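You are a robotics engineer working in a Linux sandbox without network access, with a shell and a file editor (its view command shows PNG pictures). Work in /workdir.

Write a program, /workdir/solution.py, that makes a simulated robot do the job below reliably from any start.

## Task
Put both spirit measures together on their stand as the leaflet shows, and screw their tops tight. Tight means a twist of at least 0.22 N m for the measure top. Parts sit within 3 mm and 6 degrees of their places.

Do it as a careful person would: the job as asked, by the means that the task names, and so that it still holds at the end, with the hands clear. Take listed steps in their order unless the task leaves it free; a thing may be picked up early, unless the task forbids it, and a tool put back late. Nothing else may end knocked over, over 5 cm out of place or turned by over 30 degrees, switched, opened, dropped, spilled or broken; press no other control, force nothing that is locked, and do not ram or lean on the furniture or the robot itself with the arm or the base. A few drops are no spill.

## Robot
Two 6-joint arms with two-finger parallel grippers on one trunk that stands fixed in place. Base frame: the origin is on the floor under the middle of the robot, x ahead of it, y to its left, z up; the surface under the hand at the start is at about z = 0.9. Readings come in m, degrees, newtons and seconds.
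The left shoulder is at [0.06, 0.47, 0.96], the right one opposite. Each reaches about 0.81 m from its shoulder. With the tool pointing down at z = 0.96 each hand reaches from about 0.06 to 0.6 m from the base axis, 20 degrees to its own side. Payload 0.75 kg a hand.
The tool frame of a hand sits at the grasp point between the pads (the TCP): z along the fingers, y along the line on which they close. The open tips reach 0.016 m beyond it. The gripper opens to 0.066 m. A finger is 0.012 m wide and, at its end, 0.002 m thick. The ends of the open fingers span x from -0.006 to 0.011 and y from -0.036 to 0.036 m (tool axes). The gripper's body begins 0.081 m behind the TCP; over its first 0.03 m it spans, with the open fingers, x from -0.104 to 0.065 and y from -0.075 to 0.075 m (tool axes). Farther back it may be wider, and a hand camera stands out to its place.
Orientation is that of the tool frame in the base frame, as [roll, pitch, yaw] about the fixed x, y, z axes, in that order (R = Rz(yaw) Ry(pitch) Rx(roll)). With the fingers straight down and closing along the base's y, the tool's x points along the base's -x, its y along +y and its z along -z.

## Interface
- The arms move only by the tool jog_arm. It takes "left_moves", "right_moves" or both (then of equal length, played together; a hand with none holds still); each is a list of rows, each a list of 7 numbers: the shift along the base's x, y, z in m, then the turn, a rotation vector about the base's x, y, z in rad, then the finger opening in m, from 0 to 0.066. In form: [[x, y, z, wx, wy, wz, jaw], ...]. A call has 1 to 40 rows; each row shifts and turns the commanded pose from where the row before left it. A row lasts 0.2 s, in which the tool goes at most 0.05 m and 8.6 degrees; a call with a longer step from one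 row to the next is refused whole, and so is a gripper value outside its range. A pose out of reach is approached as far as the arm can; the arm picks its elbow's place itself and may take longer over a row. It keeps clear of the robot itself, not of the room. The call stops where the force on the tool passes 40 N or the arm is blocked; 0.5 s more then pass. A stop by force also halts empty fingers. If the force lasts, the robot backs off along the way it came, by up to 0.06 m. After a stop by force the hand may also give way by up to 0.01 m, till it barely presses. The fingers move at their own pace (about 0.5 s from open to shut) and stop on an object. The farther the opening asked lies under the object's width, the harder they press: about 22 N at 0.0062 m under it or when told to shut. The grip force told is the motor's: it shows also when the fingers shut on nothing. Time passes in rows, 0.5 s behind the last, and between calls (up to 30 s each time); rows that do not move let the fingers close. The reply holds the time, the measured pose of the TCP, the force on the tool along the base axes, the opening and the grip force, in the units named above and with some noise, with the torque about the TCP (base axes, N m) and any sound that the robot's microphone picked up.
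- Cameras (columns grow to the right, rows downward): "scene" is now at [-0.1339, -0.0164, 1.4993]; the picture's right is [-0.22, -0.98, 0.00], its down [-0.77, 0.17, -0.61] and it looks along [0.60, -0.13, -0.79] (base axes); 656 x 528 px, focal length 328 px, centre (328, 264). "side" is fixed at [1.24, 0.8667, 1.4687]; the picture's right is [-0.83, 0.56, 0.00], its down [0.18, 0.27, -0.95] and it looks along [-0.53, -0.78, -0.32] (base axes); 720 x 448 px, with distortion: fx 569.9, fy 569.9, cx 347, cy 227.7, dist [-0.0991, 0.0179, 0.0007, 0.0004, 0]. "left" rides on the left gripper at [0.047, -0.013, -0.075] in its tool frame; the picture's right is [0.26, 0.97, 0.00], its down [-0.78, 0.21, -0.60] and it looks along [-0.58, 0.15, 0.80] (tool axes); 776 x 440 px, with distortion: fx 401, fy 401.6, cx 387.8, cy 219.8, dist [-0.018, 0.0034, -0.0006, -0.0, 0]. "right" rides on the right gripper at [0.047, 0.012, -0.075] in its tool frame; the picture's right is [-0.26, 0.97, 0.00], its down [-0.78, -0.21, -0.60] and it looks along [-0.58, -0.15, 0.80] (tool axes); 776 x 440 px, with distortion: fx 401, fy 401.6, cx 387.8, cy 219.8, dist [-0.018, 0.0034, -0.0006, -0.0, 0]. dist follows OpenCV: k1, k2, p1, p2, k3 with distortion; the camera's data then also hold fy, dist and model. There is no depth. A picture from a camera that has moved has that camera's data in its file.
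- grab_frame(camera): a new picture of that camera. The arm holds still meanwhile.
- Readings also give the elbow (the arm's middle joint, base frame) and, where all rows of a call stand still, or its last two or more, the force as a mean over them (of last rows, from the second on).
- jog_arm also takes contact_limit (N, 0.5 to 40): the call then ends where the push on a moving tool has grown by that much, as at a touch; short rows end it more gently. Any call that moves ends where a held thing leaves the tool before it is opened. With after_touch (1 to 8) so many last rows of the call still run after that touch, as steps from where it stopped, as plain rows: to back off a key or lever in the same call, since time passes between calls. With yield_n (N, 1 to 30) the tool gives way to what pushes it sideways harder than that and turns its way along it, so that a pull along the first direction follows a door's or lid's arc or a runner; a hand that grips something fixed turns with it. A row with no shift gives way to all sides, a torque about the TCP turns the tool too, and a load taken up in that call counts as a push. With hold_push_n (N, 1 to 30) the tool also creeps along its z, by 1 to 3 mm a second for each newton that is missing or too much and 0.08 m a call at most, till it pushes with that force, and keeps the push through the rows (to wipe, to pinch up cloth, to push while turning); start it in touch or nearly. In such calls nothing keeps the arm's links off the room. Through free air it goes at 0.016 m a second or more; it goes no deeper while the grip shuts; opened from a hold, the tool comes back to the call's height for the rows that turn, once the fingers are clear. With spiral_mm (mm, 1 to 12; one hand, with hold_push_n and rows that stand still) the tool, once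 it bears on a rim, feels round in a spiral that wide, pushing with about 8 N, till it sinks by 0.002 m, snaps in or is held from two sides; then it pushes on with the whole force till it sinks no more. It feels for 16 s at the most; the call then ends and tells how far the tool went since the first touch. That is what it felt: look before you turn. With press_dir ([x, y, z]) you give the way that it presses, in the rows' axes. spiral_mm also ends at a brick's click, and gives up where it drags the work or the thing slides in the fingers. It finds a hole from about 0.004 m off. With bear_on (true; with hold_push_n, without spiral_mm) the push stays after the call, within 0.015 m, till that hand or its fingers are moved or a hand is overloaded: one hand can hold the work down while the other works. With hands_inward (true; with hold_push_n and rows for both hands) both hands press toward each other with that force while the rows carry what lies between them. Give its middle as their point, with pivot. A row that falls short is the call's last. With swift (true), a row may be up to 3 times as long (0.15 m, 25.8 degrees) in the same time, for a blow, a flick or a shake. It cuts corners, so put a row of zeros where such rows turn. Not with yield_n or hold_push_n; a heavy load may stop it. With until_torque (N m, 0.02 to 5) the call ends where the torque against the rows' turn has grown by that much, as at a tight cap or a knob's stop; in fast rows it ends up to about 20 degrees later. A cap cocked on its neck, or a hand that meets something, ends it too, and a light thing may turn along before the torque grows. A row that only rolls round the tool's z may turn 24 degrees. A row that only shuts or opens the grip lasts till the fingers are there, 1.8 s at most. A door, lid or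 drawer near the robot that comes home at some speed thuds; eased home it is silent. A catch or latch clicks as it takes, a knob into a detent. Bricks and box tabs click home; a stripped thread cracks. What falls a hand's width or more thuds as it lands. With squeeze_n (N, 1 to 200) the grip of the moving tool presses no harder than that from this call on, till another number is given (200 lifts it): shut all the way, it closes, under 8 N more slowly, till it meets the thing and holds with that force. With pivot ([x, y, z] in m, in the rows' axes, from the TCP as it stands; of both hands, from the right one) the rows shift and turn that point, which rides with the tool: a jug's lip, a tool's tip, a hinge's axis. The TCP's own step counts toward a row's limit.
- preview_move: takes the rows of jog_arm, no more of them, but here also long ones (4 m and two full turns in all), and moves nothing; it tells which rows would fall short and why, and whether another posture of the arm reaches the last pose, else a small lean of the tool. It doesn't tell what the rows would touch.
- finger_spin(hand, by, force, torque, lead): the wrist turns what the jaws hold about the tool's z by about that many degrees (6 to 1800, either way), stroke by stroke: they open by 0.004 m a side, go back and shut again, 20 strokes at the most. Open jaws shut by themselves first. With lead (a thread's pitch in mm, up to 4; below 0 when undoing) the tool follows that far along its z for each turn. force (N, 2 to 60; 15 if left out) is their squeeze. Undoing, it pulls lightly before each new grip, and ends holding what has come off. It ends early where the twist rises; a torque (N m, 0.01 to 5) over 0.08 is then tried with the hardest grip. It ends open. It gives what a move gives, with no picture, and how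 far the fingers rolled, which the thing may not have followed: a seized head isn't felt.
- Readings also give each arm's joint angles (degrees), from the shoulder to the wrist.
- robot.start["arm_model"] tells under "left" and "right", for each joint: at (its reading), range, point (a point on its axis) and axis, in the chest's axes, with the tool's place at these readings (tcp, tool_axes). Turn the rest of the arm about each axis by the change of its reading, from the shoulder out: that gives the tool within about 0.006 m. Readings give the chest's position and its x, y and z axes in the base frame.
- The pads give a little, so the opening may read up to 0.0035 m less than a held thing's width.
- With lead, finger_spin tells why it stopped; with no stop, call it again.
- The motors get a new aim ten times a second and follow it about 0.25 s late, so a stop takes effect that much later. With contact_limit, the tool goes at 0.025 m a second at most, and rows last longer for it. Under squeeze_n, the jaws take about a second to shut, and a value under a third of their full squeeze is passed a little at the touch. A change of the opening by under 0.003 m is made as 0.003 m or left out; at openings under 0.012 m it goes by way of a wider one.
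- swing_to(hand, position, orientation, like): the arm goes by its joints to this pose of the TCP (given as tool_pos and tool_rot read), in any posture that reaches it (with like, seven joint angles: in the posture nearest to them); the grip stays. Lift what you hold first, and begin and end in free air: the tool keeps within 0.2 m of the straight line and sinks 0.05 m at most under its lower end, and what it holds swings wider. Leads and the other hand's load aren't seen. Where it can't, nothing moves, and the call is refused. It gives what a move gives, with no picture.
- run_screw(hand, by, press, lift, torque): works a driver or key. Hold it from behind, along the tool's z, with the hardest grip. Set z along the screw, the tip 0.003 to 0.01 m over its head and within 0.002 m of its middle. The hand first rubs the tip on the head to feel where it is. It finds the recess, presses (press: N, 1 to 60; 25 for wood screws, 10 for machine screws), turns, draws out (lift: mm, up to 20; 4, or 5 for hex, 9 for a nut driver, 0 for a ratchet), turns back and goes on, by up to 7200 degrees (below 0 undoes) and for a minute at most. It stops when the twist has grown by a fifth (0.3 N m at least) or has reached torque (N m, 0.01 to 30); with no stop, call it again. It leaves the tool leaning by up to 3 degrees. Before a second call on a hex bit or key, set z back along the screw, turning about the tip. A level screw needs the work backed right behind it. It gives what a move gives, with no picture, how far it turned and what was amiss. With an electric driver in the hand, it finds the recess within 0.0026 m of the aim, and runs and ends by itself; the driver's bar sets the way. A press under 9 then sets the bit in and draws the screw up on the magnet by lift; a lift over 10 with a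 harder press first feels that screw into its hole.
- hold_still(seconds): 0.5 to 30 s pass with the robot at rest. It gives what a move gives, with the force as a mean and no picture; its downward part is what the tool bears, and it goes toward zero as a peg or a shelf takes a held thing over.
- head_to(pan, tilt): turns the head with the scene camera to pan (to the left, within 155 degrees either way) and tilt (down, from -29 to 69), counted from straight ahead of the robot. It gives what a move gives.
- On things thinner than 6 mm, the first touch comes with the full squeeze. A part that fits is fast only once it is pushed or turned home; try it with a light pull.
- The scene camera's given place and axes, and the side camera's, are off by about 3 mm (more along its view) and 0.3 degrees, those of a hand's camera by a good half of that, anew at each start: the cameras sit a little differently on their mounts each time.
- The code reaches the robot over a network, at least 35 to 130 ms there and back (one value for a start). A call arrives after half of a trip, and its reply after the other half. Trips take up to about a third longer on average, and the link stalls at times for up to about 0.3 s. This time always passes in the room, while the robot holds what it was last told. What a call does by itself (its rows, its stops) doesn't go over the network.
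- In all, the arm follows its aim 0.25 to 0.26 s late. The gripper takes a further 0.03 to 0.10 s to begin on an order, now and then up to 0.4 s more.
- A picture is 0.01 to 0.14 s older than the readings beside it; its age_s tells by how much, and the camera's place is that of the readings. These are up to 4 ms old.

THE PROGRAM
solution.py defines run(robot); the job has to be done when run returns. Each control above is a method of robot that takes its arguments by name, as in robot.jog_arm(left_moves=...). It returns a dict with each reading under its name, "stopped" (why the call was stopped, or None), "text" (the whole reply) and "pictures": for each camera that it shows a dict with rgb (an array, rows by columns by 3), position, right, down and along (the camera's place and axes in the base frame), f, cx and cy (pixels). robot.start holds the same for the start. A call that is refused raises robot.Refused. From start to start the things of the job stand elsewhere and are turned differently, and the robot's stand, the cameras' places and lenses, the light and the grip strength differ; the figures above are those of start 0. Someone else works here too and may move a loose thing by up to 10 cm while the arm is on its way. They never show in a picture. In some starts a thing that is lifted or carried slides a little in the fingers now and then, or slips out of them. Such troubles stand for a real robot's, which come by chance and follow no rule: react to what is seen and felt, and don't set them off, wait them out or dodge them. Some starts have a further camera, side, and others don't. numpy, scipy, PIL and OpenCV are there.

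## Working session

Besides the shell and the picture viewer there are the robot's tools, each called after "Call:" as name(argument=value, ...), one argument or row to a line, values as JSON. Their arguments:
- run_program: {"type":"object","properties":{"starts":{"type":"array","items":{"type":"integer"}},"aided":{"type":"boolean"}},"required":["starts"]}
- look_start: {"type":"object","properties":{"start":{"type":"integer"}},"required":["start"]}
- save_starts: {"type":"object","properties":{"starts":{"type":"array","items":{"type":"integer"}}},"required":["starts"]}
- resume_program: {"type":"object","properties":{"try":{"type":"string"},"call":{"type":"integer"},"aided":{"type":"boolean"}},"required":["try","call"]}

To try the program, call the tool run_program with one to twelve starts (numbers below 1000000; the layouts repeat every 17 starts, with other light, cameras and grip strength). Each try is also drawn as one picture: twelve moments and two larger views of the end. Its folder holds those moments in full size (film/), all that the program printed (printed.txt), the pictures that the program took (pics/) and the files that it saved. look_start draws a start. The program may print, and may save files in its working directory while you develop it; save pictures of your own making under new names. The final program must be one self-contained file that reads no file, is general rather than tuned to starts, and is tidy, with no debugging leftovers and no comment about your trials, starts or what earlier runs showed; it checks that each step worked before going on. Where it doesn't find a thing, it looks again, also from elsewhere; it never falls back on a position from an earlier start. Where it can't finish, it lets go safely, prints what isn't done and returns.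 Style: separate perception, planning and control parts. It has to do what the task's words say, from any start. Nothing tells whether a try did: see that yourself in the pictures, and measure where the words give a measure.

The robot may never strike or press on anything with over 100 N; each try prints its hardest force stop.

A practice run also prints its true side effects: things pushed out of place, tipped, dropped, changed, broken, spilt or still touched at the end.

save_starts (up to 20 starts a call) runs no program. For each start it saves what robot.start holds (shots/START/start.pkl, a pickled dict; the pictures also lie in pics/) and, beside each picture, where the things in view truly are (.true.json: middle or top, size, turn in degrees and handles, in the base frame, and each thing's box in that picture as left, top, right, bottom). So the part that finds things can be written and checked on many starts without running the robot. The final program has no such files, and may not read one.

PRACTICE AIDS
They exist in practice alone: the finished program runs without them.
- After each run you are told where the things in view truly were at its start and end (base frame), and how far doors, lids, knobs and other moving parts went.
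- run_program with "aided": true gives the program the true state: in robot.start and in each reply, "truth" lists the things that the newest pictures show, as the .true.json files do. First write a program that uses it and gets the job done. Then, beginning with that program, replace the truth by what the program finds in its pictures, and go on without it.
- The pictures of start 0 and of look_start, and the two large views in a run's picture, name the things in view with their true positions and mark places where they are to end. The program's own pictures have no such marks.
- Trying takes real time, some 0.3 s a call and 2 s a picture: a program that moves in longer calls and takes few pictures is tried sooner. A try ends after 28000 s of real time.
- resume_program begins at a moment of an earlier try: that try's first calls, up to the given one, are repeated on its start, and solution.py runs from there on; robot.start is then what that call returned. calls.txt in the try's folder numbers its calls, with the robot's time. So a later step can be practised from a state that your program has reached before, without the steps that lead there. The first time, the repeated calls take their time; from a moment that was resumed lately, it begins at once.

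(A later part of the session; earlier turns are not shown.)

```bash
cd /workdir; ls; wc -l src/* tools/*
```

```text
__pycache__
lib.py
pics
runs
shots
solution.py
src
start0
tools
view
    238 src/a_geometry.py
    125 src/b_models.py
    255 src/c_vision.py
    131 src/d_world.py
    230 src/d_world2.py
    391 src/e_plan.py
    106 src/f_arm.py
    400 src/g_job.py
      0 tools/__pycache__
      2 tools/allplan.sh
     18 tools/arm0.py
    113 tools/ba.py
     41 tools/ba2.py
      2 tools/build.sh
     32 tools/dev.py
     76 tools/dims.py
     91 tools/exp.py
     19 tools/fing.py
     41 tools/fing2.py
     13 tools/geo.py
     96 tools/harness.py
     17 tools/jl.py
     46 tools/kin.py
     11 tools/mklay.py
     17 tools/mont.py
     30 tools/plot.py
     21 tools/rec.py
     49 tools/simplan.py
     11 tools/truth.py
     59 tools/vis0.py
   2681 total
```

```bash
cd /workdir; cat src/a_geometry.py src/b_models.py
```

```text
"""Assembles two spirit measures on their stand, in the order of the leaflet.

The file has five parts: geometry, models, perception, planning and control.
Lengths are in metres and angles in radians; shapes are written down in millimetres.
"""
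import copy
import itertools
from contextlib import contextmanager, suppress
from dataclasses import dataclass
from functools import cached_property

import cv2
import numpy as np
from scipy.linalg import block_diag
from scipy.spatial import ConvexHull, cKDTree
from scipy.spatial.transform import Rotation

# ======================================================================================
# Geometry
# ======================================================================================

MM = 0.001
DEG = np.pi / 180
TABLE = 0.9
HANDS = ("left", "right")
SHOULDER = {"left": np.array([0.06, 0.47, 0.96]), "right": np.array([0.06, -0.47, 0.96])}
UPPER_ARM, FOREARM, WRIST_TO_TCP = 0.30594, 0.3, 0.2


def turn(axis, angle):
    """Rotation matrices about the x, y or z axis (0, 1, 2)."""
    i, j = (axis + 1) % 3, (axis + 2) % 3
    matrix = np.zeros(np.shape(angle) + (3, 3))
    matrix[..., axis, axis] = 1
    matrix[..., i, i] = matrix[..., j, j] = np.cos(angle)
    matrix[..., j, i] = np.sin(angle)
    matrix[..., i, j] = -matrix[..., j, i]
    return matrix


def pose(position=(0, 0, 0), rotation=np.eye(3)):
    position = np.asarray(position, float)
    matrix = np.zeros(position.shape[:-1] + (4, 4))
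    matrix[..., :3, :3], matrix[..., :3, 3], matrix[..., 3, 3] = rotation, position, 1
    return matrix


def inverse(frame):
    return np.linalg.inv(frame)


def apply(frame, points):
    return np.asarray(points) @ frame[:3, :3].T + frame[:3, 3]


def shifted(frame, shift):
    return pose(frame[:3, 3] + shift, frame[:3, :3])


def raised(frame, height):
    return shifted(frame, (0, 0, height))


def nudged(frame, step):
    """The frame shifted by step[:3] and turned about its own origin by step[3:]."""
    rotation = Rotation.from_rotvec(step[..., 3:]).as_matrix()
    return pose(frame[..., :3, 3] + step[..., :3], rotation @ frame[..., :3, :3])


def difference(start, end):
    """The step that nudges one frame into another."""
    rotation = end[..., :3, :3] @ np.swapaxes(start[..., :3, :3], -1, -2)
    return np.concatenate([end[..., :3, 3] - start[..., :3, 3],
                           Rotation.from_matrix(rotation).as_rotvec()], -1)


def wrap(angle, period=2 * np.pi):
    return (angle + period / 2) % period - period / 2


def heading(frame):
    return np.arctan2(frame[1, 0], frame[0, 0])


def length(vectors):
    return np.linalg.norm(vectors, axis=-1)


def forward_kinematics(shoulder, joints):
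    q = np.moveaxis(joints, -1, 0)
    upper = turn(2, q[0]) @ turn(1, q[1])
    lower = upper @ turn(1, q[2])
    tool = lower @ turn(2, q[3]) @ turn(1, q[4]) @ turn(2, q[5])
    return pose(shoulder + UPPER_ARM * upper[..., 2] + FOREARM * lower[..., 2]
                + WRIST_TO_TCP * tool[..., 2], tool)


def inverse_kinematics(shoulder, tool):
    """Joint angles with the elbow up; beyond its reach the arm comes out stretched."""
    x, y, z = np.moveaxis(tool[..., :3, 3] - WRIST_TO_TCP * tool[..., :3, 2] - shoulder, -1, 0)
    cosine = (x * x + y * y + z * z - UPPER_ARM ** 2 - FOREARM ** 2) / (2 * UPPER_ARM * FOREARM)
    elbow, waist = np.arccos(np.clip(cosine, -1, 1)), np.arctan2(y, x)
    lift = np.arctan2(np.hypot(x, y), z) - np.arctan2(FOREARM * np.sin(elbow),
                                                      UPPER_ARM + FOREARM * np.cos(elbow))
    wrist = np.swapaxes(turn(2, waist) @ turn(1, lift + elbow), -1, -2) @ tool[..., :3, :3]
    return np.stack([waist, lift, elbow, np.arctan2(wrist[..., 1, 2], wrist[..., 0, 2]),
                     np.arccos(np.clip(wrist[..., 2, 2], -1, 1)),
                     np.arctan2(wrist[..., 2, 1], -wrist[..., 2, 0])], -1)


def pointing(yaw, tilt=0.0):
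    """Tool axes with the fingers down, their tips swung out by tilt in the direction yaw."""
    return turn(2, yaw) @ turn(1, np.pi - tilt)


class Tube:
    """An upright cylinder or cone, with or without a bore."""

    def __init__(self, low, high, radius, top_radius=None, bore=0.0, clear=False):
        self.base = np.array([0, 0, low * MM])
        self.height, self.bore, self.clear = (high - low) * MM, bore * MM, clear
        self.radius, self.top_radius = radius * MM, (top_radius or radius) * MM

    def moved(self, shift):
        other = copy.copy(self)
        other.base = self.base + shift
        return other

    def radius_at(self, z):
        return self.radius + (self.top_radius - self.radius) * z / self.height

    def _around(self, radius, z, angle):
        radius, z, angle = np.broadcast_arrays(radius, z, angle)
        return self.base + np.stack([radius * np.cos(angle), radius * np.sin(angle), z], -1)

    def edges(self, eye, step):
        """Points on the rims and on the two flanks seen from the eye, with their directions."""
        points, tangents = [], []
        for radius, z in ((self.radius, 0), (self.top_radius, self.height), (self.bore, self.height)):
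            angle = np.linspace(0, 2 * np.pi, int(np.ceil(2 * np.pi * radius / step)), endpoint=False)
            points.append(self._around(radius, z, angle))
            tangents.append(np.stack([-np.sin(angle), np.cos(angle), 0 * angle], -1))
        x, y, z = eye - self.base
        cosine = self.radius_at(z) / max(np.hypot(x, y), 1e-6)
        if abs(cosine) < 1:
            z = np.arange(step / 2, self.height, step)
            for angle in np.arctan2(y, x) + np.arccos(cosine) * np.array([1, -1]):
                points.append(self._around(self.radius_at(z), z, angle))
                tangents.append(self._around(self.radius_at(z + 1), z + 1, angle) - points[-1])
        return np.vstack(points), np.vstack(tangents)

    def hides(self, points, eye):
        start, way = points - self.base, eye - points
        rise = np.where(np.abs(way[:, 2]) < 1e-9, 1e-9, way[:, 2])
        ends = np.stack([1e-5 - start[:, 2], self.height - 1e-5 - start[:, 2]]) / rise
        first, last = np.maximum(ends.min(0), 0.6 * MM / length(way)), np.minimum(ends.max(0), 1)
        nearest = -(start * way)[:, :2].sum(1) / np.maximum((way[:, :2] ** 2).sum(1), 1e-12)
        probes = start + np.stack([first, np.clip(nearest, first, last), last])[..., None] * way
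        out = length(probes[..., :2])
        inside = (out < self.radius_at(probes[..., 2]) - 0.05 * MM).any(0)
        return inside & (first < last) & (out.max(0) > self.bore) & (not self.clear)

    def skin(self, step):
        angle = np.linspace(0, 2 * np.pi, max(6, int(2 * np.pi * self.radius / step)), endpoint=False)
        count = int(np.ceil(self.height / step))
        z = (np.arange(count)[:, None] + 0.5) * self.height / count
        return np.vstack([self._around(self.radius_at(z), z, angle).reshape(-1, 3),
                          self._around((self.top_radius + self.bore) / 2, self.height, angle)])

    def distance(self, points):
        local = points - self.base
        return np.maximum(length(local[:, :2]) - max(self.radius, self.top_radius),
                          np.abs(local[:, 2] - self.height / 2) - self.height / 2)


class Hull:
    """A convex solid, given by its corners."""

    def __init__(self, corners):
        self.corners = np.array(corners) * MM
        self.planes = np.unique(ConvexHull(self.corners).equations.round(9), axis=0)

    def moved(self, shift):
        other = copy.copy(self)
        other.corners = self.corners + shift
        other.planes = np.c_[self.planes[:, :3], self.planes[:, 3] - self.planes[:, :3] @ shift]
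        return other

    def hides(self, points, eye):
        way = eye - points
        out = points @ self.planes[:, :3].T + self.planes[:, 3] + 0.05 * MM
        rate = way @ self.planes[:, :3].T
        rate = np.where(np.abs(rate) < 1e-12, 1e-12, rate)
        first = np.where(rate < 0, -out / rate, 0).max(1)
        last = np.where(rate > 0, -out / rate, 1).min(1)
        return np.maximum(first, 0) < last

    def distance(self, points):
        return (points @ self.planes[:, :3].T + self.planes[:, 3]).max(1)


class Box(Hull):
    def __init__(self, xs, ys, zs):
        super().__init__([(x, y, z) for x in xs for y in ys for z in zs])

    def edges(self, eye, step):
        pairs = [(i, i + bit) for bit in (1, 2, 4) for i in range(8) if not i & bit]
        return along_lines(self.corners[np.array(pairs)], step)

    def skin(self, step):
        low, high = self.corners[0], self.corners[7]
        axes = [np.linspace(a, b, int((b - a) / step) + 2) for a, b in zip(low, high)]
        points = np.stack(np.meshgrid(*axes), -1).reshape(-1, 3)
        return points[self.distance(points) > -1e-6]


def along_lines(lines, step):
    """Evenly spaced points on line segments, with their directions."""
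    points, tangents = [], []
    for start, end in lines:
        count = int(length(end - start) / step) + 1
        points.append(start + (np.arange(count)[:, None] + 0.5) / count * (end - start))
        tangents.append(np.tile((end - start) / length(end - start), (count, 1)))
    return np.vstack(points), np.vstack(tangents)


def moved(shape, shift):
    return [solid.moved(np.asarray(shift, float)) for solid in shape]


def hidden(shape, points, eye):
    return np.any([solid.hides(points, eye) for solid in shape], 0)


def skin(shape, step):
    return np.vstack([solid.skin(step) for solid in shape])


# ======================================================================================
# Models of the gripper, the parts and the stand
# ======================================================================================

FULL_OPENING = 0.066
PAD = np.array([3, 0, 10]) * MM         # middle of the pads, in the tool's axes
LENS = np.array([47, 0, -75]) * MM      # about where the hand's camera is
FINGER_CORNERS = [(-1.7, 0, 16), (7.9, 0, 16), (-1.7, 2.7, 16), (7.9, 2.7, 16), (-33, 4, -81),
                  (28, 4, -81), (-33, 43, -81), (28, 43, -81)]
CARRIAGE_CORNERS = [(-15, 12, -38), (20, 12, -38), (-15, 90, -38), (20, 90, -38),
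                    (-15, 2, -81), (30, 2, -81), (-15, 90, -81), (30, 90, -81)]
FINGER = {side: Hull(np.multiply(FINGER_CORNERS, (1, side, 1))) for side in (1, -1)}
CARRIAGE = {side: Hull(np.multiply(CARRIAGE_CORNERS, (1, side, 1))) for side in (1, -1)}
GRIPPER_BODY = [Box((-36, 40), (-75, 75), (-150, -81)), Box((-104, 0), (-45, 45), (-160, -104)),
                Box((30, 68), (-36, 36), (-120, -66)), Box((-45, 45), (-45, 45), (-245, -150))]
FOREARM_RADIUS = 0.04


def fingers(opening):
    return [FINGER[side].moved(np.array([0, side * opening / 2, 0])) for side in (1, -1)]


def blinkers(opening):
    """All that blocks the view of a hand's own camera."""
    return fingers(opening) + [CARRIAGE[side].moved(np.array([0, side * opening / 2, 0]))
                               for side in (1, -1)]


class FingerTips:
    """The edges of the open fingers that stand out in the hand's own picture."""

    CORNERS = np.array([(-16.36, 4.03, -26.1), (-1.66, -0.17, 15.87), (7.91, -0.17, 15.87),
                        (7.91, 2.56, 15.87), (16.73, 20.2, -26.1)]) * MM

    def __init__(self, opening):
        sides = [(self.CORNERS + (0, opening / 2, 0)) * (1, side, 1) for side in (1, -1)]
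        self.lines = [corners[[i, i + 1]] for corners in sides for i in (0, 1, 3)]

    def edges(self, eye, step):
        return along_lines(self.lines, step)

    def hides(self, points, eye):
        return np.zeros(len(points), bool)


@dataclass(eq=False)
class Kind:
    """A sort of part. Its frame is the middle of its underside, with z along its bore."""
    name: str
    shape: list
    grip: tuple                 # height and width at which it is gripped, in millimetres
    colour: tuple               # log brightness, redness and yellowness against the table
    spread: tuple               # how much these vary
    contrast: float = 0.75      # share of its outline that shows as edges
    count: int = 2
    period: float = 0.0         # turn after which it looks the same again; 0 if it is round

    def __post_init__(self):
        self.skin = skin(self.shape, 4 * MM)
        self.height = self.skin[:, 2].max()
        self.radius = length(self.skin[:, :2]).max()
        self.width = self.grip[1] * MM
        core = self.skin[length(self.skin[:, :2]) < (0.013 if self.period == np.pi else 0.033)]
        inward = (0.7, 0.7, 1) if self.height > 0.01 else 1
        self.probes = core[np.linspace(0, len(core) - 1, 14).astype(int)] * inward


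BLACK = (-1.33, 0.025, 0.055), (0.22, 0.025, 0.035)
GLASSY = (-0.26, -0.07, -0.042), (0.12, 0.018, 0.022)
BAR = Kind("push bar", [Tube(0, 12, 12, bore=7), Box((12, 42), (-3.4, 3.4), (2.5, 9.5)),
                        Box((-42, -12), (-3.4, 3.4), (2.5, 9.5))], (8, 24), *BLACK, 0.7, period=np.pi)
SPRING = Kind("spring", [Tube(0, 18, 8.9, bore=7)], (9, 18), (-0.48, -0.01, -0.01), (0.14, 0.015, 0.014), 0.7)
BODY = Kind("valve body", [Tube(0, 8.5, 13.5, 21.1, 3.4), Tube(8.5, 14, 21.1, bore=3.4),
                           Tube(14, 23, 16.4, bore=3.4), Tube(23, 26, 16.4, 14.5, 3.4)], (21.5, 32.8), *BLACK)
RING = Kind("seal ring", [Tube(0, 5, 21.2, bore=17)], (3, 42.4), (-0.97, 0.85, 0.5), (0.2, 0.22, 0.16), 0.85)
PLUNGER = Kind("plunger", [Tube(0, 4.5, 10.8, bore=3.4), Tube(4.5, 20, 6.9, bore=3.4)], (12.5, 13.8),
               (-0.32, 0.0, 0.022), (0.14, 0.015, 0.014), 0.8)
SHORT_CHAMBER = Kind("short chamber", [Tube(0, 42, 20.2, bore=16.7, clear=True)], (22, 40.4), *GLASSY, 0.55, 1)
TALL_CHAMBER = Kind("tall chamber", [Tube(0, 68, 20.2, bore=16.7, clear=True)], (30, 40.4), *GLASSY, 0.55, 1)
TOP = Kind("measure top", [Tube(0, 13, 22.2), Tube(13, 35.6, 6.9)], (8.5, 44.4), *BLACK)
CORK = Kind("cork collar", [Tube(0, 21, 12.4, 10.1, 7.2)], (9, 24), (-0.78, 0.23, 0.41), (0.18, 0.05, 0.08), 0.85)
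PARTS = [BAR, SPRING, BODY, RING, PLUNGER, SHORT_CHAMBER, TALL_CHAMBER, TOP, CORK]
UPRIGHT, ON_RAILS = pose(), pose((0, 0, 13 * MM))      # how parts rest; the rings are laid out on rails
RAILS = skin([Box((-14, 14), (-27, 27), (0, 13))], 4 * MM)
SLEEVE_TOP, SPIGOT_TOP = 52 * MM, 78 * MM


@dataclass(eq=False)
class Rod:
    name: str
    offset: float               # from the middle of the stand, along its length
    tip: float                  # height of its end above the table
    chamber: Kind

    def __post_init__(self):
        lid = 71 * MM + self.chamber.height
        self.seats = {BAR: 22 * MM, SPRING: 34 * MM, BODY: SLEEVE_TOP, RING: 66 * MM, PLUNGER: SPIGOT_TOP,
                      self.chamber: 71 * MM, TOP: lid, CORK: lid + 13 * MM}
        self.shape = moved([Tube(22, 52, 6.5), Tube(52, self.tip / MM - 0.3, 3)], self.at(0))

    def at(self, height):
        """A point on this rod, in the frame of the stand."""
        return np.array([self.offset, 0, height])

    def rims(self, kind):
        """The heights of the edges on which a part can catch on its way down."""
        if kind in (BAR, SPRING):
            return [self.tip, SLEEVE_TOP]
        if kind in (RING, self.chamber):
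            return [SPIGOT_TOP]
        return [self.summit(kind)]

    def summit(self, kind):
        """The height over which a part has to be lifted."""
        return self.seats[TOP] + TOP.height if kind is CORK else self.tip


SHORT_ROD = Rod("25 ml", -52 * MM, 126 * MM, SHORT_CHAMBER)
TALL_ROD = Rod("50 ml", 52 * MM, 152 * MM, TALL_CHAMBER)
RODS = [SHORT_ROD, TALL_ROD]
STAND = Kind("measure stand", [Box((-94.8, 94.8), (-34.5, 34.5), (0, 21.8))] + SHORT_ROD.shape + TALL_ROD.shape,
             (44, 13), (-0.5, -0.03, -0.05), (0.6, 0.1, 0.1), count=1, period=2 * np.pi)
LEAFLET = [(kind, rod) for kind in PARTS for rod in RODS if kind in rod.seats]
```

```bash
cd /workdir; cat src/c_vision.py src/d_world.py
```

```text
# ======================================================================================
# Perception
# ======================================================================================

DIRECTIONS = 8


def log_colours(rgb):
    red, green, blue = np.moveaxis(np.log(rgb + np.float32(4)), -1, 0)
    return np.stack([(red + green + blue) / 3, red - green, (red + green) / 2 - blue], -1)


class View:
    """One picture. Frames and points that are handed to it are in the camera's axes."""

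    def __init__(self, picture, hand=None, opening=None):
        self.rgb, self.hand, self.opening = picture["rgb"], hand, opening
        axes = np.array([picture["right"], picture["down"], picture["along"]], float).T
        self.told = pose(picture["position"], Rotation.from_matrix(axes).as_matrix())
        self.focal = np.array([picture["f"], picture.get("fy", picture["f"])])
        self.centre = np.array([picture["cx"], picture["cy"]]) - 0.5
        self.distortion = np.array(picture.get("dist", np.zeros(5)), float)
        self.size = np.array(self.rgb.shape[1::-1])
        self.image = cv2.GaussianBlur(np.sqrt(self.rgb.astype(np.float32) + 4) * 16, (0, 0), 0.7)
        self.blockers = []      # (shape, its frame): what may stand in front of other things
        self._responses = {}

    def behind(self, shape, frame):
        other = copy.copy(self)
        other.blockers = self.blockers + [(shape, frame)]
        return other

    def unblocked(self):
        other = copy.copy(self)
        other.blockers = []
        return other

    def project(self, points):
        depth = np.maximum(points[..., 2], 0.005)
        x, y = np.clip(points[..., 0] / depth, -2, 2), np.clip(points[..., 1] / depth, -2, 2)
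        square, (k1, k2, p1, p2, _) = x * x + y * y, self.distortion
        gain = 1 + square * (k1 + square * k2)
        bent = np.stack([x * gain + 2 * p1 * x * y + p2 * (square + 2 * x * x),
                         y * gain + 2 * p2 * x * y + p1 * (square + 2 * y * y)], -1)
        return bent * self.focal + self.centre

    def shows(self, points, margin=3):
        pixels = self.project(points)
        free = ((pixels > margin) & (pixels < self.size - 1 - margin)).all(1)
        for shape, frame in self.blockers:
            back = inverse(frame)
            free &= ~hidden(shape, apply(back, points), back[:3, 3])
        return free

    def outline(self, shape, frame, spacing=3.0):
        """The visible edge points of a shape, their normals in the picture, and the share in view."""
        eye = inverse(frame)[:3, 3]
        step = spacing * max(frame[2, 3], 0.05) / self.focal[0]
        points, tangents = map(np.vstack, zip(*(solid.edges(eye, step) for solid in shape)))
        front = ~hidden(shape, points, eye)
        free = front & self.shows(apply(frame, points))
        points, tangents = points[free], tangents[free]
        along = self.project(apply(frame, points + 1e-4 * tangents)) - self.project(apply(frame, points))
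        normals = along[:, ::-1] * (-1, 1) / (length(along)[:, None] + 1e-12)
        return points, normals, free.sum() / max(front.sum(), 1)

    def sample(self, image, pixels):
        grid = np.asarray(pixels, np.float32)
        return cv2.remap(image, grid[..., 0], grid[..., 1], cv2.INTER_LINEAR, borderMode=cv2.BORDER_REPLICATE)

    def nearest_edges(self, pixels, normals, reach):
        """How far along each normal the likeliest edge lies, and how clear it is (0 to 1)."""
        offsets = np.arange(-reach - 1, reach + 1.01, 0.5)
        line = pixels[:, None] + offsets[:, None] * normals[:, None]
        sideways = (normals[:, ::-1] * (1, -1))[:, None]
        profile = sum(self.sample(self.image, line + k * sideways) for k in (-1, 0, 1)) / 3
        slope = np.sqrt(((profile[:, 2:] - profile[:, :-2]) ** 2).mean(-1))
        before, here, after, offsets = slope[:, :-2], slope[:, 1:-1], slope[:, 2:], offsets[2:-2]
        peak = (here >= before) & (here >= after) & (here > 1.8)
        merit = peak * np.sqrt(np.minimum(here, 20)) * np.exp(-0.5 * (offsets / (0.6 * reach)) ** 2)
        best = np.arange(len(pixels)), merit.argmax(1)
        bend = np.minimum(before[best] - 2 * here[best] + after[best], -1e-6)
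        found = merit[best] > 0
        return (found * (offsets[best[1]] + 0.25 * (before[best] - after[best]) / bend),
                found * np.minimum(here[best] / 8, 1))

    def responses(self, slack):
        """Per edge direction, how well the picture has such an edge within slack pixels."""
        if slack not in self._responses:
            smooth = cv2.GaussianBlur(self.image, (0, 0), 0.3 + 0.3 * slack)
            across, down = cv2.Sobel(smooth, -1, 1, 0) / 8, cv2.Sobel(smooth, -1, 0, 1) / 8
            slopes = [cv2.transform(cv2.pow(across * float(np.cos(a)) + down * float(np.sin(a)), 2),
                                    np.full((1, 3), 1 / 3)) for a in np.arange(DIRECTIONS) * np.pi / DIRECTIONS]
            maps = []
            for k, slope in enumerate(slopes):
                total = slope + slopes[k - DIRECTIONS // 2] + 3.0
                match = np.clip(2 * slope / total - 1, 0, 1)
                maps.append(cv2.dilate(match, np.ones((2 * slack - 1,) * 2, np.uint8)) * 0.6 + match * 0.4)
            self._responses[slack] = np.stack(maps)
        return self._responses[slack]

    @cached_property
    def tints(self):
        """Each pixel's log brightness, redness and yellowness against the table near it."""
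        colours = log_colours(cv2.GaussianBlur(self.rgb.astype(np.float32), (0, 0), 1.3))
        small = cv2.resize(colours, None, fx=1 / 8, fy=1 / 8, interpolation=cv2.INTER_AREA)
        bright = small[small[..., 0] > np.percentile(small[..., 0], 65)]
        table = np.median(bright, 0)
        plain = (small[..., 0] > table[0] - 0.5) & (length(small[..., 1:] - table[1:]) < 0.05)
        weight = plain[..., None] * np.ones(3, np.float32)
        near = cv2.GaussianBlur((small - table) * weight, (0, 0), 6) / (cv2.GaussianBlur(weight, (0, 0), 6) + 0.02)
        return colours - table - cv2.resize(near, tuple(map(int, self.size)))

    def at(self, points):
        """Row and column of the pixels that show the points."""
        column, row = np.moveaxis(np.clip(self.project(points) + 0.5, 0, self.size - 1).astype(int), -1, 0)
        return row, column

    def scores(self, shape, frame, steps, slack=2, count=90):
        """How well the outline of a shape meets edges, for each of many small nudges of it."""
        points, normals, share = self.outline(shape, frame)
        if share < 0.2 or len(points) < 8:
            return np.zeros(len(steps))
        some = np.linspace(0, len(points) - 1, min(count, len(points))).astype(int)
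        bins = np.round(np.arctan2(normals[some, 1], normals[some, 0]) * DIRECTIONS / np.pi).astype(int)
        arms = points[some] @ frame[:3, :3].T
        spins = np.stack([np.cross(axis, arms) for axis in np.eye(3)]).reshape(3, -1)
        seen = frame[:3, 3] + arms + steps[:, None, :3] + (steps[:, 3:] @ spins).reshape(len(steps), -1, 3)
        return self.responses(slack)[(bins % DIRECTIONS, *self.at(seen))].mean(1)


@dataclass
class Fit:
    frame: np.ndarray           # of the thing, in the camera's axes
    evidence: np.ndarray        # six equations [A | b] that a nudge of this frame should meet
    support: float              # share of the visible outline that lies on edges
    share: float                # share of the outline that is in view


def fit_shape(view, shape, frame, doubt, reaches=(6, 4, 3, 2, 2), expected=None):
    """Draws the outline of a shape onto the edges of a picture.

    doubt is the covariance of the frame around the expected one (by default, the first guess).
    The outline may also swell or shrink a little, since no model has quite the true size.
    """
    expected = frame if expected is None else expected
    for reach in reaches:
        points, normals, share = view.outline(shape, frame)
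        if len(points) < 10:
            return Fit(frame, np.zeros((6, 7)), 0.0, share)
        seen = apply(frame, points)
        miss, clarity = view.nearest_edges(view.project(seen), normals, reach)
        slope = np.c_[normals, -(normals * seen[:, :2]).sum(1) / seen[:, 2]] * view.focal[0] / seen[:, 2:]
        spokes = seen - seen.mean(0)
        swell = (slope * spokes).sum(1) * 0.2 * MM / length(spokes).mean()
        slope = np.c_[swell, slope, np.cross(seen - frame[:3, 3], slope)]
        prior, pull = block_diag(1, np.linalg.inv(doubt)), np.r_[0, difference(frame, expected)]
        step, worth = np.zeros(7), min(1.0, 40 / len(points)) / 0.35 ** 2
        for _ in range(4):
            weight = worth * clarity / (1 + ((miss - slope @ step) / (0.3 * reach)) ** 2)
            step = np.linalg.solve(slope.T @ (slope * weight[:, None]) + prior,
                                   slope.T @ (weight * miss) + prior @ pull)
        frame = nudged(frame, step[1:])
    equations = np.c_[slope, miss - slope[:, 1:] @ step[1:]] * np.sqrt(weight)[:, None]
    evidence = np.linalg.qr(np.vstack([np.eye(1, 8), equations]), mode="r")[1:7, 1:]
    on_edge = np.minimum(clarity * 2.5, 1) * np.exp(-0.5 * ((miss - slope @ step) / 0.9) ** 2)
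    return Fit(frame, evidence, float(on_edge.mean()), share)


def locate(view, shape, frame, doubt, trials=3000, starts=3):
    """Finds a shape that is expected at a frame, trying many poses within the doubt first."""
    chance, root = np.random.default_rng(0), np.linalg.cholesky(doubt)
    blur = np.sqrt(doubt[0, 0] + doubt[1, 1]) * view.focal[0] / frame[2, 3]
    slack = int(np.clip(blur / 6, 2, 4))
    draws = chance.normal(size=(trials, 6)) * 1.3
    scores = view.scores(shape, frame, draws @ root.T, slack)
    fits = []
    for draw in draws[np.argsort(-scores)[:starts]]:
        near = draw + chance.normal(size=(400, 6)) * np.geomspace(0.03, 0.4, 400)[:, None]
        best = near[view.scores(shape, frame, near @ root.T, slack).argmax()]
        fits.append(fit_shape(view, shape, nudged(frame, root @ best), doubt, (2 * slack, 4, 3, 2, 2), frame))
    return max(fits, key=lambda fit: fit.support * np.sqrt(fit.share))


def doubt_of(frame, shift, tilt, spin=None):
    """A covariance for a nudge of a frame, from spreads along and about its own axes."""
    spreads = np.r_[np.broadcast_to(shift, 3), np.broadcast_to(tilt, 2), tilt if spin is None else spin]
    both = np.kron(np.eye(2), frame[:3, :3])
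    return both @ np.diag(spreads ** 2) @ both.T


def tint_of(view, kind, frame):
    """The middling tint of the part of a thing that is in view, or None."""
    points = apply(frame, kind.skin[~hidden(kind.shape, kind.skin, inverse(frame)[:3, 3])])
    points = points[view.shows(points)]
    return np.median(view.tints[view.at(points)], 0) if len(points) > 3 else None


def colour_match(view, thing, frame):
    """From 0 to 1: how well a thing on the table has its colour, against the table round it."""
    kind, angle = thing.kind, np.linspace(0, 2 * np.pi, 24, endpoint=False)
    around = np.vstack([np.c_[np.cos(angle) * r, np.sin(angle) * r, 0 * angle]
                        for r in kind.radius + np.array([0.012, 0.025, 0.04])])
    around = apply(frame @ inverse(thing.rest), around)
    own, around = tint_of(view, kind, frame), view.tints[view.at(around[view.shows(around)])]
    if own is None or len(around) < 4:
        return 0.0
    table = np.median(around[around[:, 0] >= np.median(around[:, 0])], 0)
    off = length((own - table - kind.colour) / kind.spread)
    return float(np.exp(-0.5 * max(off - 1.5, 0) ** 2))


def merit_of(view, thing, fit):
    """About 1 where such a thing truly is, by its outline and its colour."""
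    return fit.support / thing.kind.contrast * colour_match(view, thing, fit.frame)


def likely_places(view, into, kind, rest, low, high):
    """Places on the table where the picture has the colour of a kind, grouped into small cells."""
    step, probes = 2.5 * MM if kind is not STAND else 5 * MM, apply(rest, kind.probes)
    places = np.stack(np.meshgrid(np.arange(low[0], high[0], step), np.arange(low[1], high[1], step),
                                  [TABLE]), -1).reshape(-1, 3)
    seen = apply(into, places + probes.mean(0))
    pixels, farthest = view.project(seen), 0.55 if view.hand else 1.3
    places = places[((pixels > 0) & (pixels < view.size)).all(1) & (length(seen) < farthest)]
    alike = length((view.tints - kind.colour) / kind.spread) < 2.6
    places = places[alike[view.at(apply(into, places[:, None] + probes))].mean(1) > 0.3]
    places = places[view.shows(apply(into, places + probes.mean(0)))]
    cells, members = np.unique(np.floor(places[:, :2] / 0.05), axis=0, return_inverse=True)
    return [places[members.ravel() == k] * (1, 1, 0) for k in range(len(cells))]


def search_table(view, camera, kind, rest, low, high, keep=5):
    """Looks for things of a kind within a rectangle of the table: (merit, thing), the best first."""
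    into, guesses = inverse(camera), []
    oriented = Thing(kind, np.zeros(3), rest).oriented
    for places in likely_places(view, into, kind, rest, low, high):
        middle = places.mean(0)
        steps = np.c_[(places - middle) @ into[:3, :3].T, 0 * places]
        for yaw in np.arange(0, np.pi if kind.period else 2 * np.pi, 10 * DEG) if oriented else [0.0]:
            scores = view.scores(kind.shape, into @ on_table(middle + (0, 0, yaw)) @ rest, steps)
            guesses.append((scores.max(), Thing(kind, places[scores.argmax()] + (0, 0, yaw), rest)))
    finds = []
    for score, thing in sorted(guesses, key=lambda guess: -guess[0]):
        if score < 0.2 or len(finds) >= keep:
            break
        frame = into @ thing.frame
        if all(thing.distance(other.place) > 0.015 for _, other in finds) and colour_match(view, thing, frame) > 0.05:
            doubt = doubt_of(into, (0.01, 0.01, 0.003), 0.7 * DEG, 10 * DEG if oriented else 0.01 * DEG)
            fit = fit_shape(view, kind.shape, frame, doubt, (4, 3, 2, 2))
            thing.place = place_of(camera @ fit.frame @ inverse(rest))
            finds.append((merit_of(view, thing, fit), thing))
    return sorted(finds, key=lambda find: -find[0])


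def on_table(place):
    place = np.asarray(place, float)
    return pose(place * (1, 1, 0) + (0, 0, TABLE), turn(2, place[..., 2]))


def place_of(frame):
    return np.r_[frame[:2, 3], heading(frame)]


def told_pose(reply, hand):
    rotation = Rotation.from_euler("xyz", reply[hand + "_tool_rot"], degrees=True)
    return pose(reply[hand + "_tool_pos"], rotation.as_matrix())


@dataclass(eq=False)
class Thing:
    """Something that stands on the table."""
    kind: Kind
    place: np.ndarray           # x, y and heading
    rest: np.ndarray            # its frame as seen from that place

    @property
    def oriented(self):
        """Whether its heading shows."""
        return bool(self.kind.period) or abs(self.rest[2, 2]) < 0.99

    @property
    def on_rails(self):
        return self.rest is ON_RAILS

    def distance(self, point):
        return length(self.place[:2] - point[:2])

    @property
    def frame(self):
        return on_table(self.place) @ self.rest


@dataclass
class Sighting:
    hand: str
    joints: np.ndarray
    thing: Thing                # None for the hand's own fingers
    frame: np.ndarray
    evidence: np.ndarray


class Rig:
    """Learns how the arms truly stand from what their cameras see.

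    Each arm has 15 unknowns: six joint offsets, the shift of its shoulder, and the nudge of its
    camera on the hand. They are solved for together with the places of all things sighted.
    """

    SPREAD = np.r_[[0.02, 0.007, 0.007, 0.05, 0.025, 0.03], [4 * MM] * 3, [2 * MM] * 3, [0.004] * 3]
    FLOOR = np.diag(np.r_[[0.15 * MM] * 3, [0.002] * 3] ** 2)

    def __init__(self, start):
        self.mount = {hand: inverse(told_pose(start, hand)) @ View(start["pictures"][hand]).told
                      for hand in HANDS}
        self.errors = {hand: np.zeros(15) for hand in HANDS}
        self.sightings = []

    def true_tool(self, hand, joints):
        errors = self.errors[hand]
        return forward_kinematics(SHOULDER[hand] + errors[6:9], joints + errors[:6])

    def joints_for(self, hand, tool):
        errors = self.errors[hand]
        return inverse_kinematics(SHOULDER[hand] + errors[6:9], tool) - errors[:6]

    def camera_on_hand(self, hand):
        return nudged(self.mount[hand], self.errors[hand][9:])

    def joints_of(self, view):
        return inverse_kinematics(SHOULDER[view.hand], view.told @ inverse(self.mount[view.hand]))

    def camera(self, view):
        if view.hand is None:
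            return view.told
        return self.true_tool(view.hand, self.joints_of(view)) @ self.camera_on_hand(view.hand)

    def record(self, view, thing, fit):
        root = fit.evidence[:, :6]
        damping = np.linalg.cholesky(np.eye(6) + root @ self.FLOOR @ root.T)
        self.sightings.append(Sighting(view.hand, self.joints_of(view), thing, fit.frame,
                                       np.linalg.solve(damping, fit.evidence)))

    def forget(self, thing):
        self.sightings = [s for s in self.sightings if s.thing is not thing]

    def _misfit(self, errors, places):
        """For each sighting, with its own row of unknowns: six residuals in standard deviations."""
        seen = self.sightings
        shoulders = np.array([SHOULDER[s.hand] for s in seen]) + errors[:, 6:9]
        tools = forward_kinematics(shoulders, np.array([s.joints for s in seen]) + errors[:, :6])
        cameras = tools @ nudged(np.array([self.mount[s.hand] for s in seen]), errors[:, 9:])
        frames = on_table(places) @ np.array([s.thing.rest if s.thing else np.eye(4) for s in seen])
        frames = np.where(np.array([s.thing is None for s in seen])[:, None, None], tools, frames)
        steps = difference(np.array([s.frame for s in seen]), inverse(cameras) @ frames)
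        evidence = np.array([s.evidence for s in seen])
        return np.einsum("nij,nj->ni", evidence[..., :6], steps) - evidence[..., 6]

    def adjust(self, rounds=4):
        """Robust least squares over all sightings; returns how badly each of them fits."""
        things = list(dict.fromkeys(s.thing for s in self.sightings))
        values = np.concatenate([self.errors[hand] for hand in HANDS]
                                + [thing.place if thing else np.zeros(3) for thing in things])
        columns = np.array([np.r_[15 * HANDS.index(s.hand) + np.arange(15),
                                  30 + 3 * things.index(s.thing) + np.arange(3)] for s in self.sightings])
        freedom = [(0.1, 0.1, 0.2 if thing and thing.oriented else 1e-6) for thing in things]
        stiffness = np.concatenate([self.SPREAD, self.SPREAD] + freedom) ** -2.0
        for tolerance in np.geomspace(3.0 ** (rounds - 2), 3, rounds):
            own = values[columns]
            misfit = self._misfit(own[:, :15], own[:, 15:])
            slopes = np.zeros((len(own), 6, len(values)))
            for k, probe in enumerate(np.eye(18) * 1e-6):
                changed = self._misfit(own[:, :15] + probe[:15], own[:, 15:] + probe[15:])
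                slopes[np.arange(len(own)), :, columns[:, k]] = (changed - misfit) / 1e-6
            weights = 1 / np.sqrt(1 + (length(misfit) / tolerance) ** 2)
            slopes = (slopes * weights[:, None, None]).reshape(-1, len(values))
            pull = slopes.T @ (misfit * weights[:, None]).ravel()
            pull[:30] += stiffness[:30] * values[:30]
            values = values - np.linalg.solve(slopes.T @ slopes + np.diag(stiffness), pull)
        self.errors = dict(zip(HANDS, values[:30].reshape(2, 15)))
        for thing, place in zip(things, values[30:].reshape(-1, 3)):
            if thing:
                thing.place = place
        return length(self._misfit(values[columns][:, :15], values[columns][:, 15:]))
```

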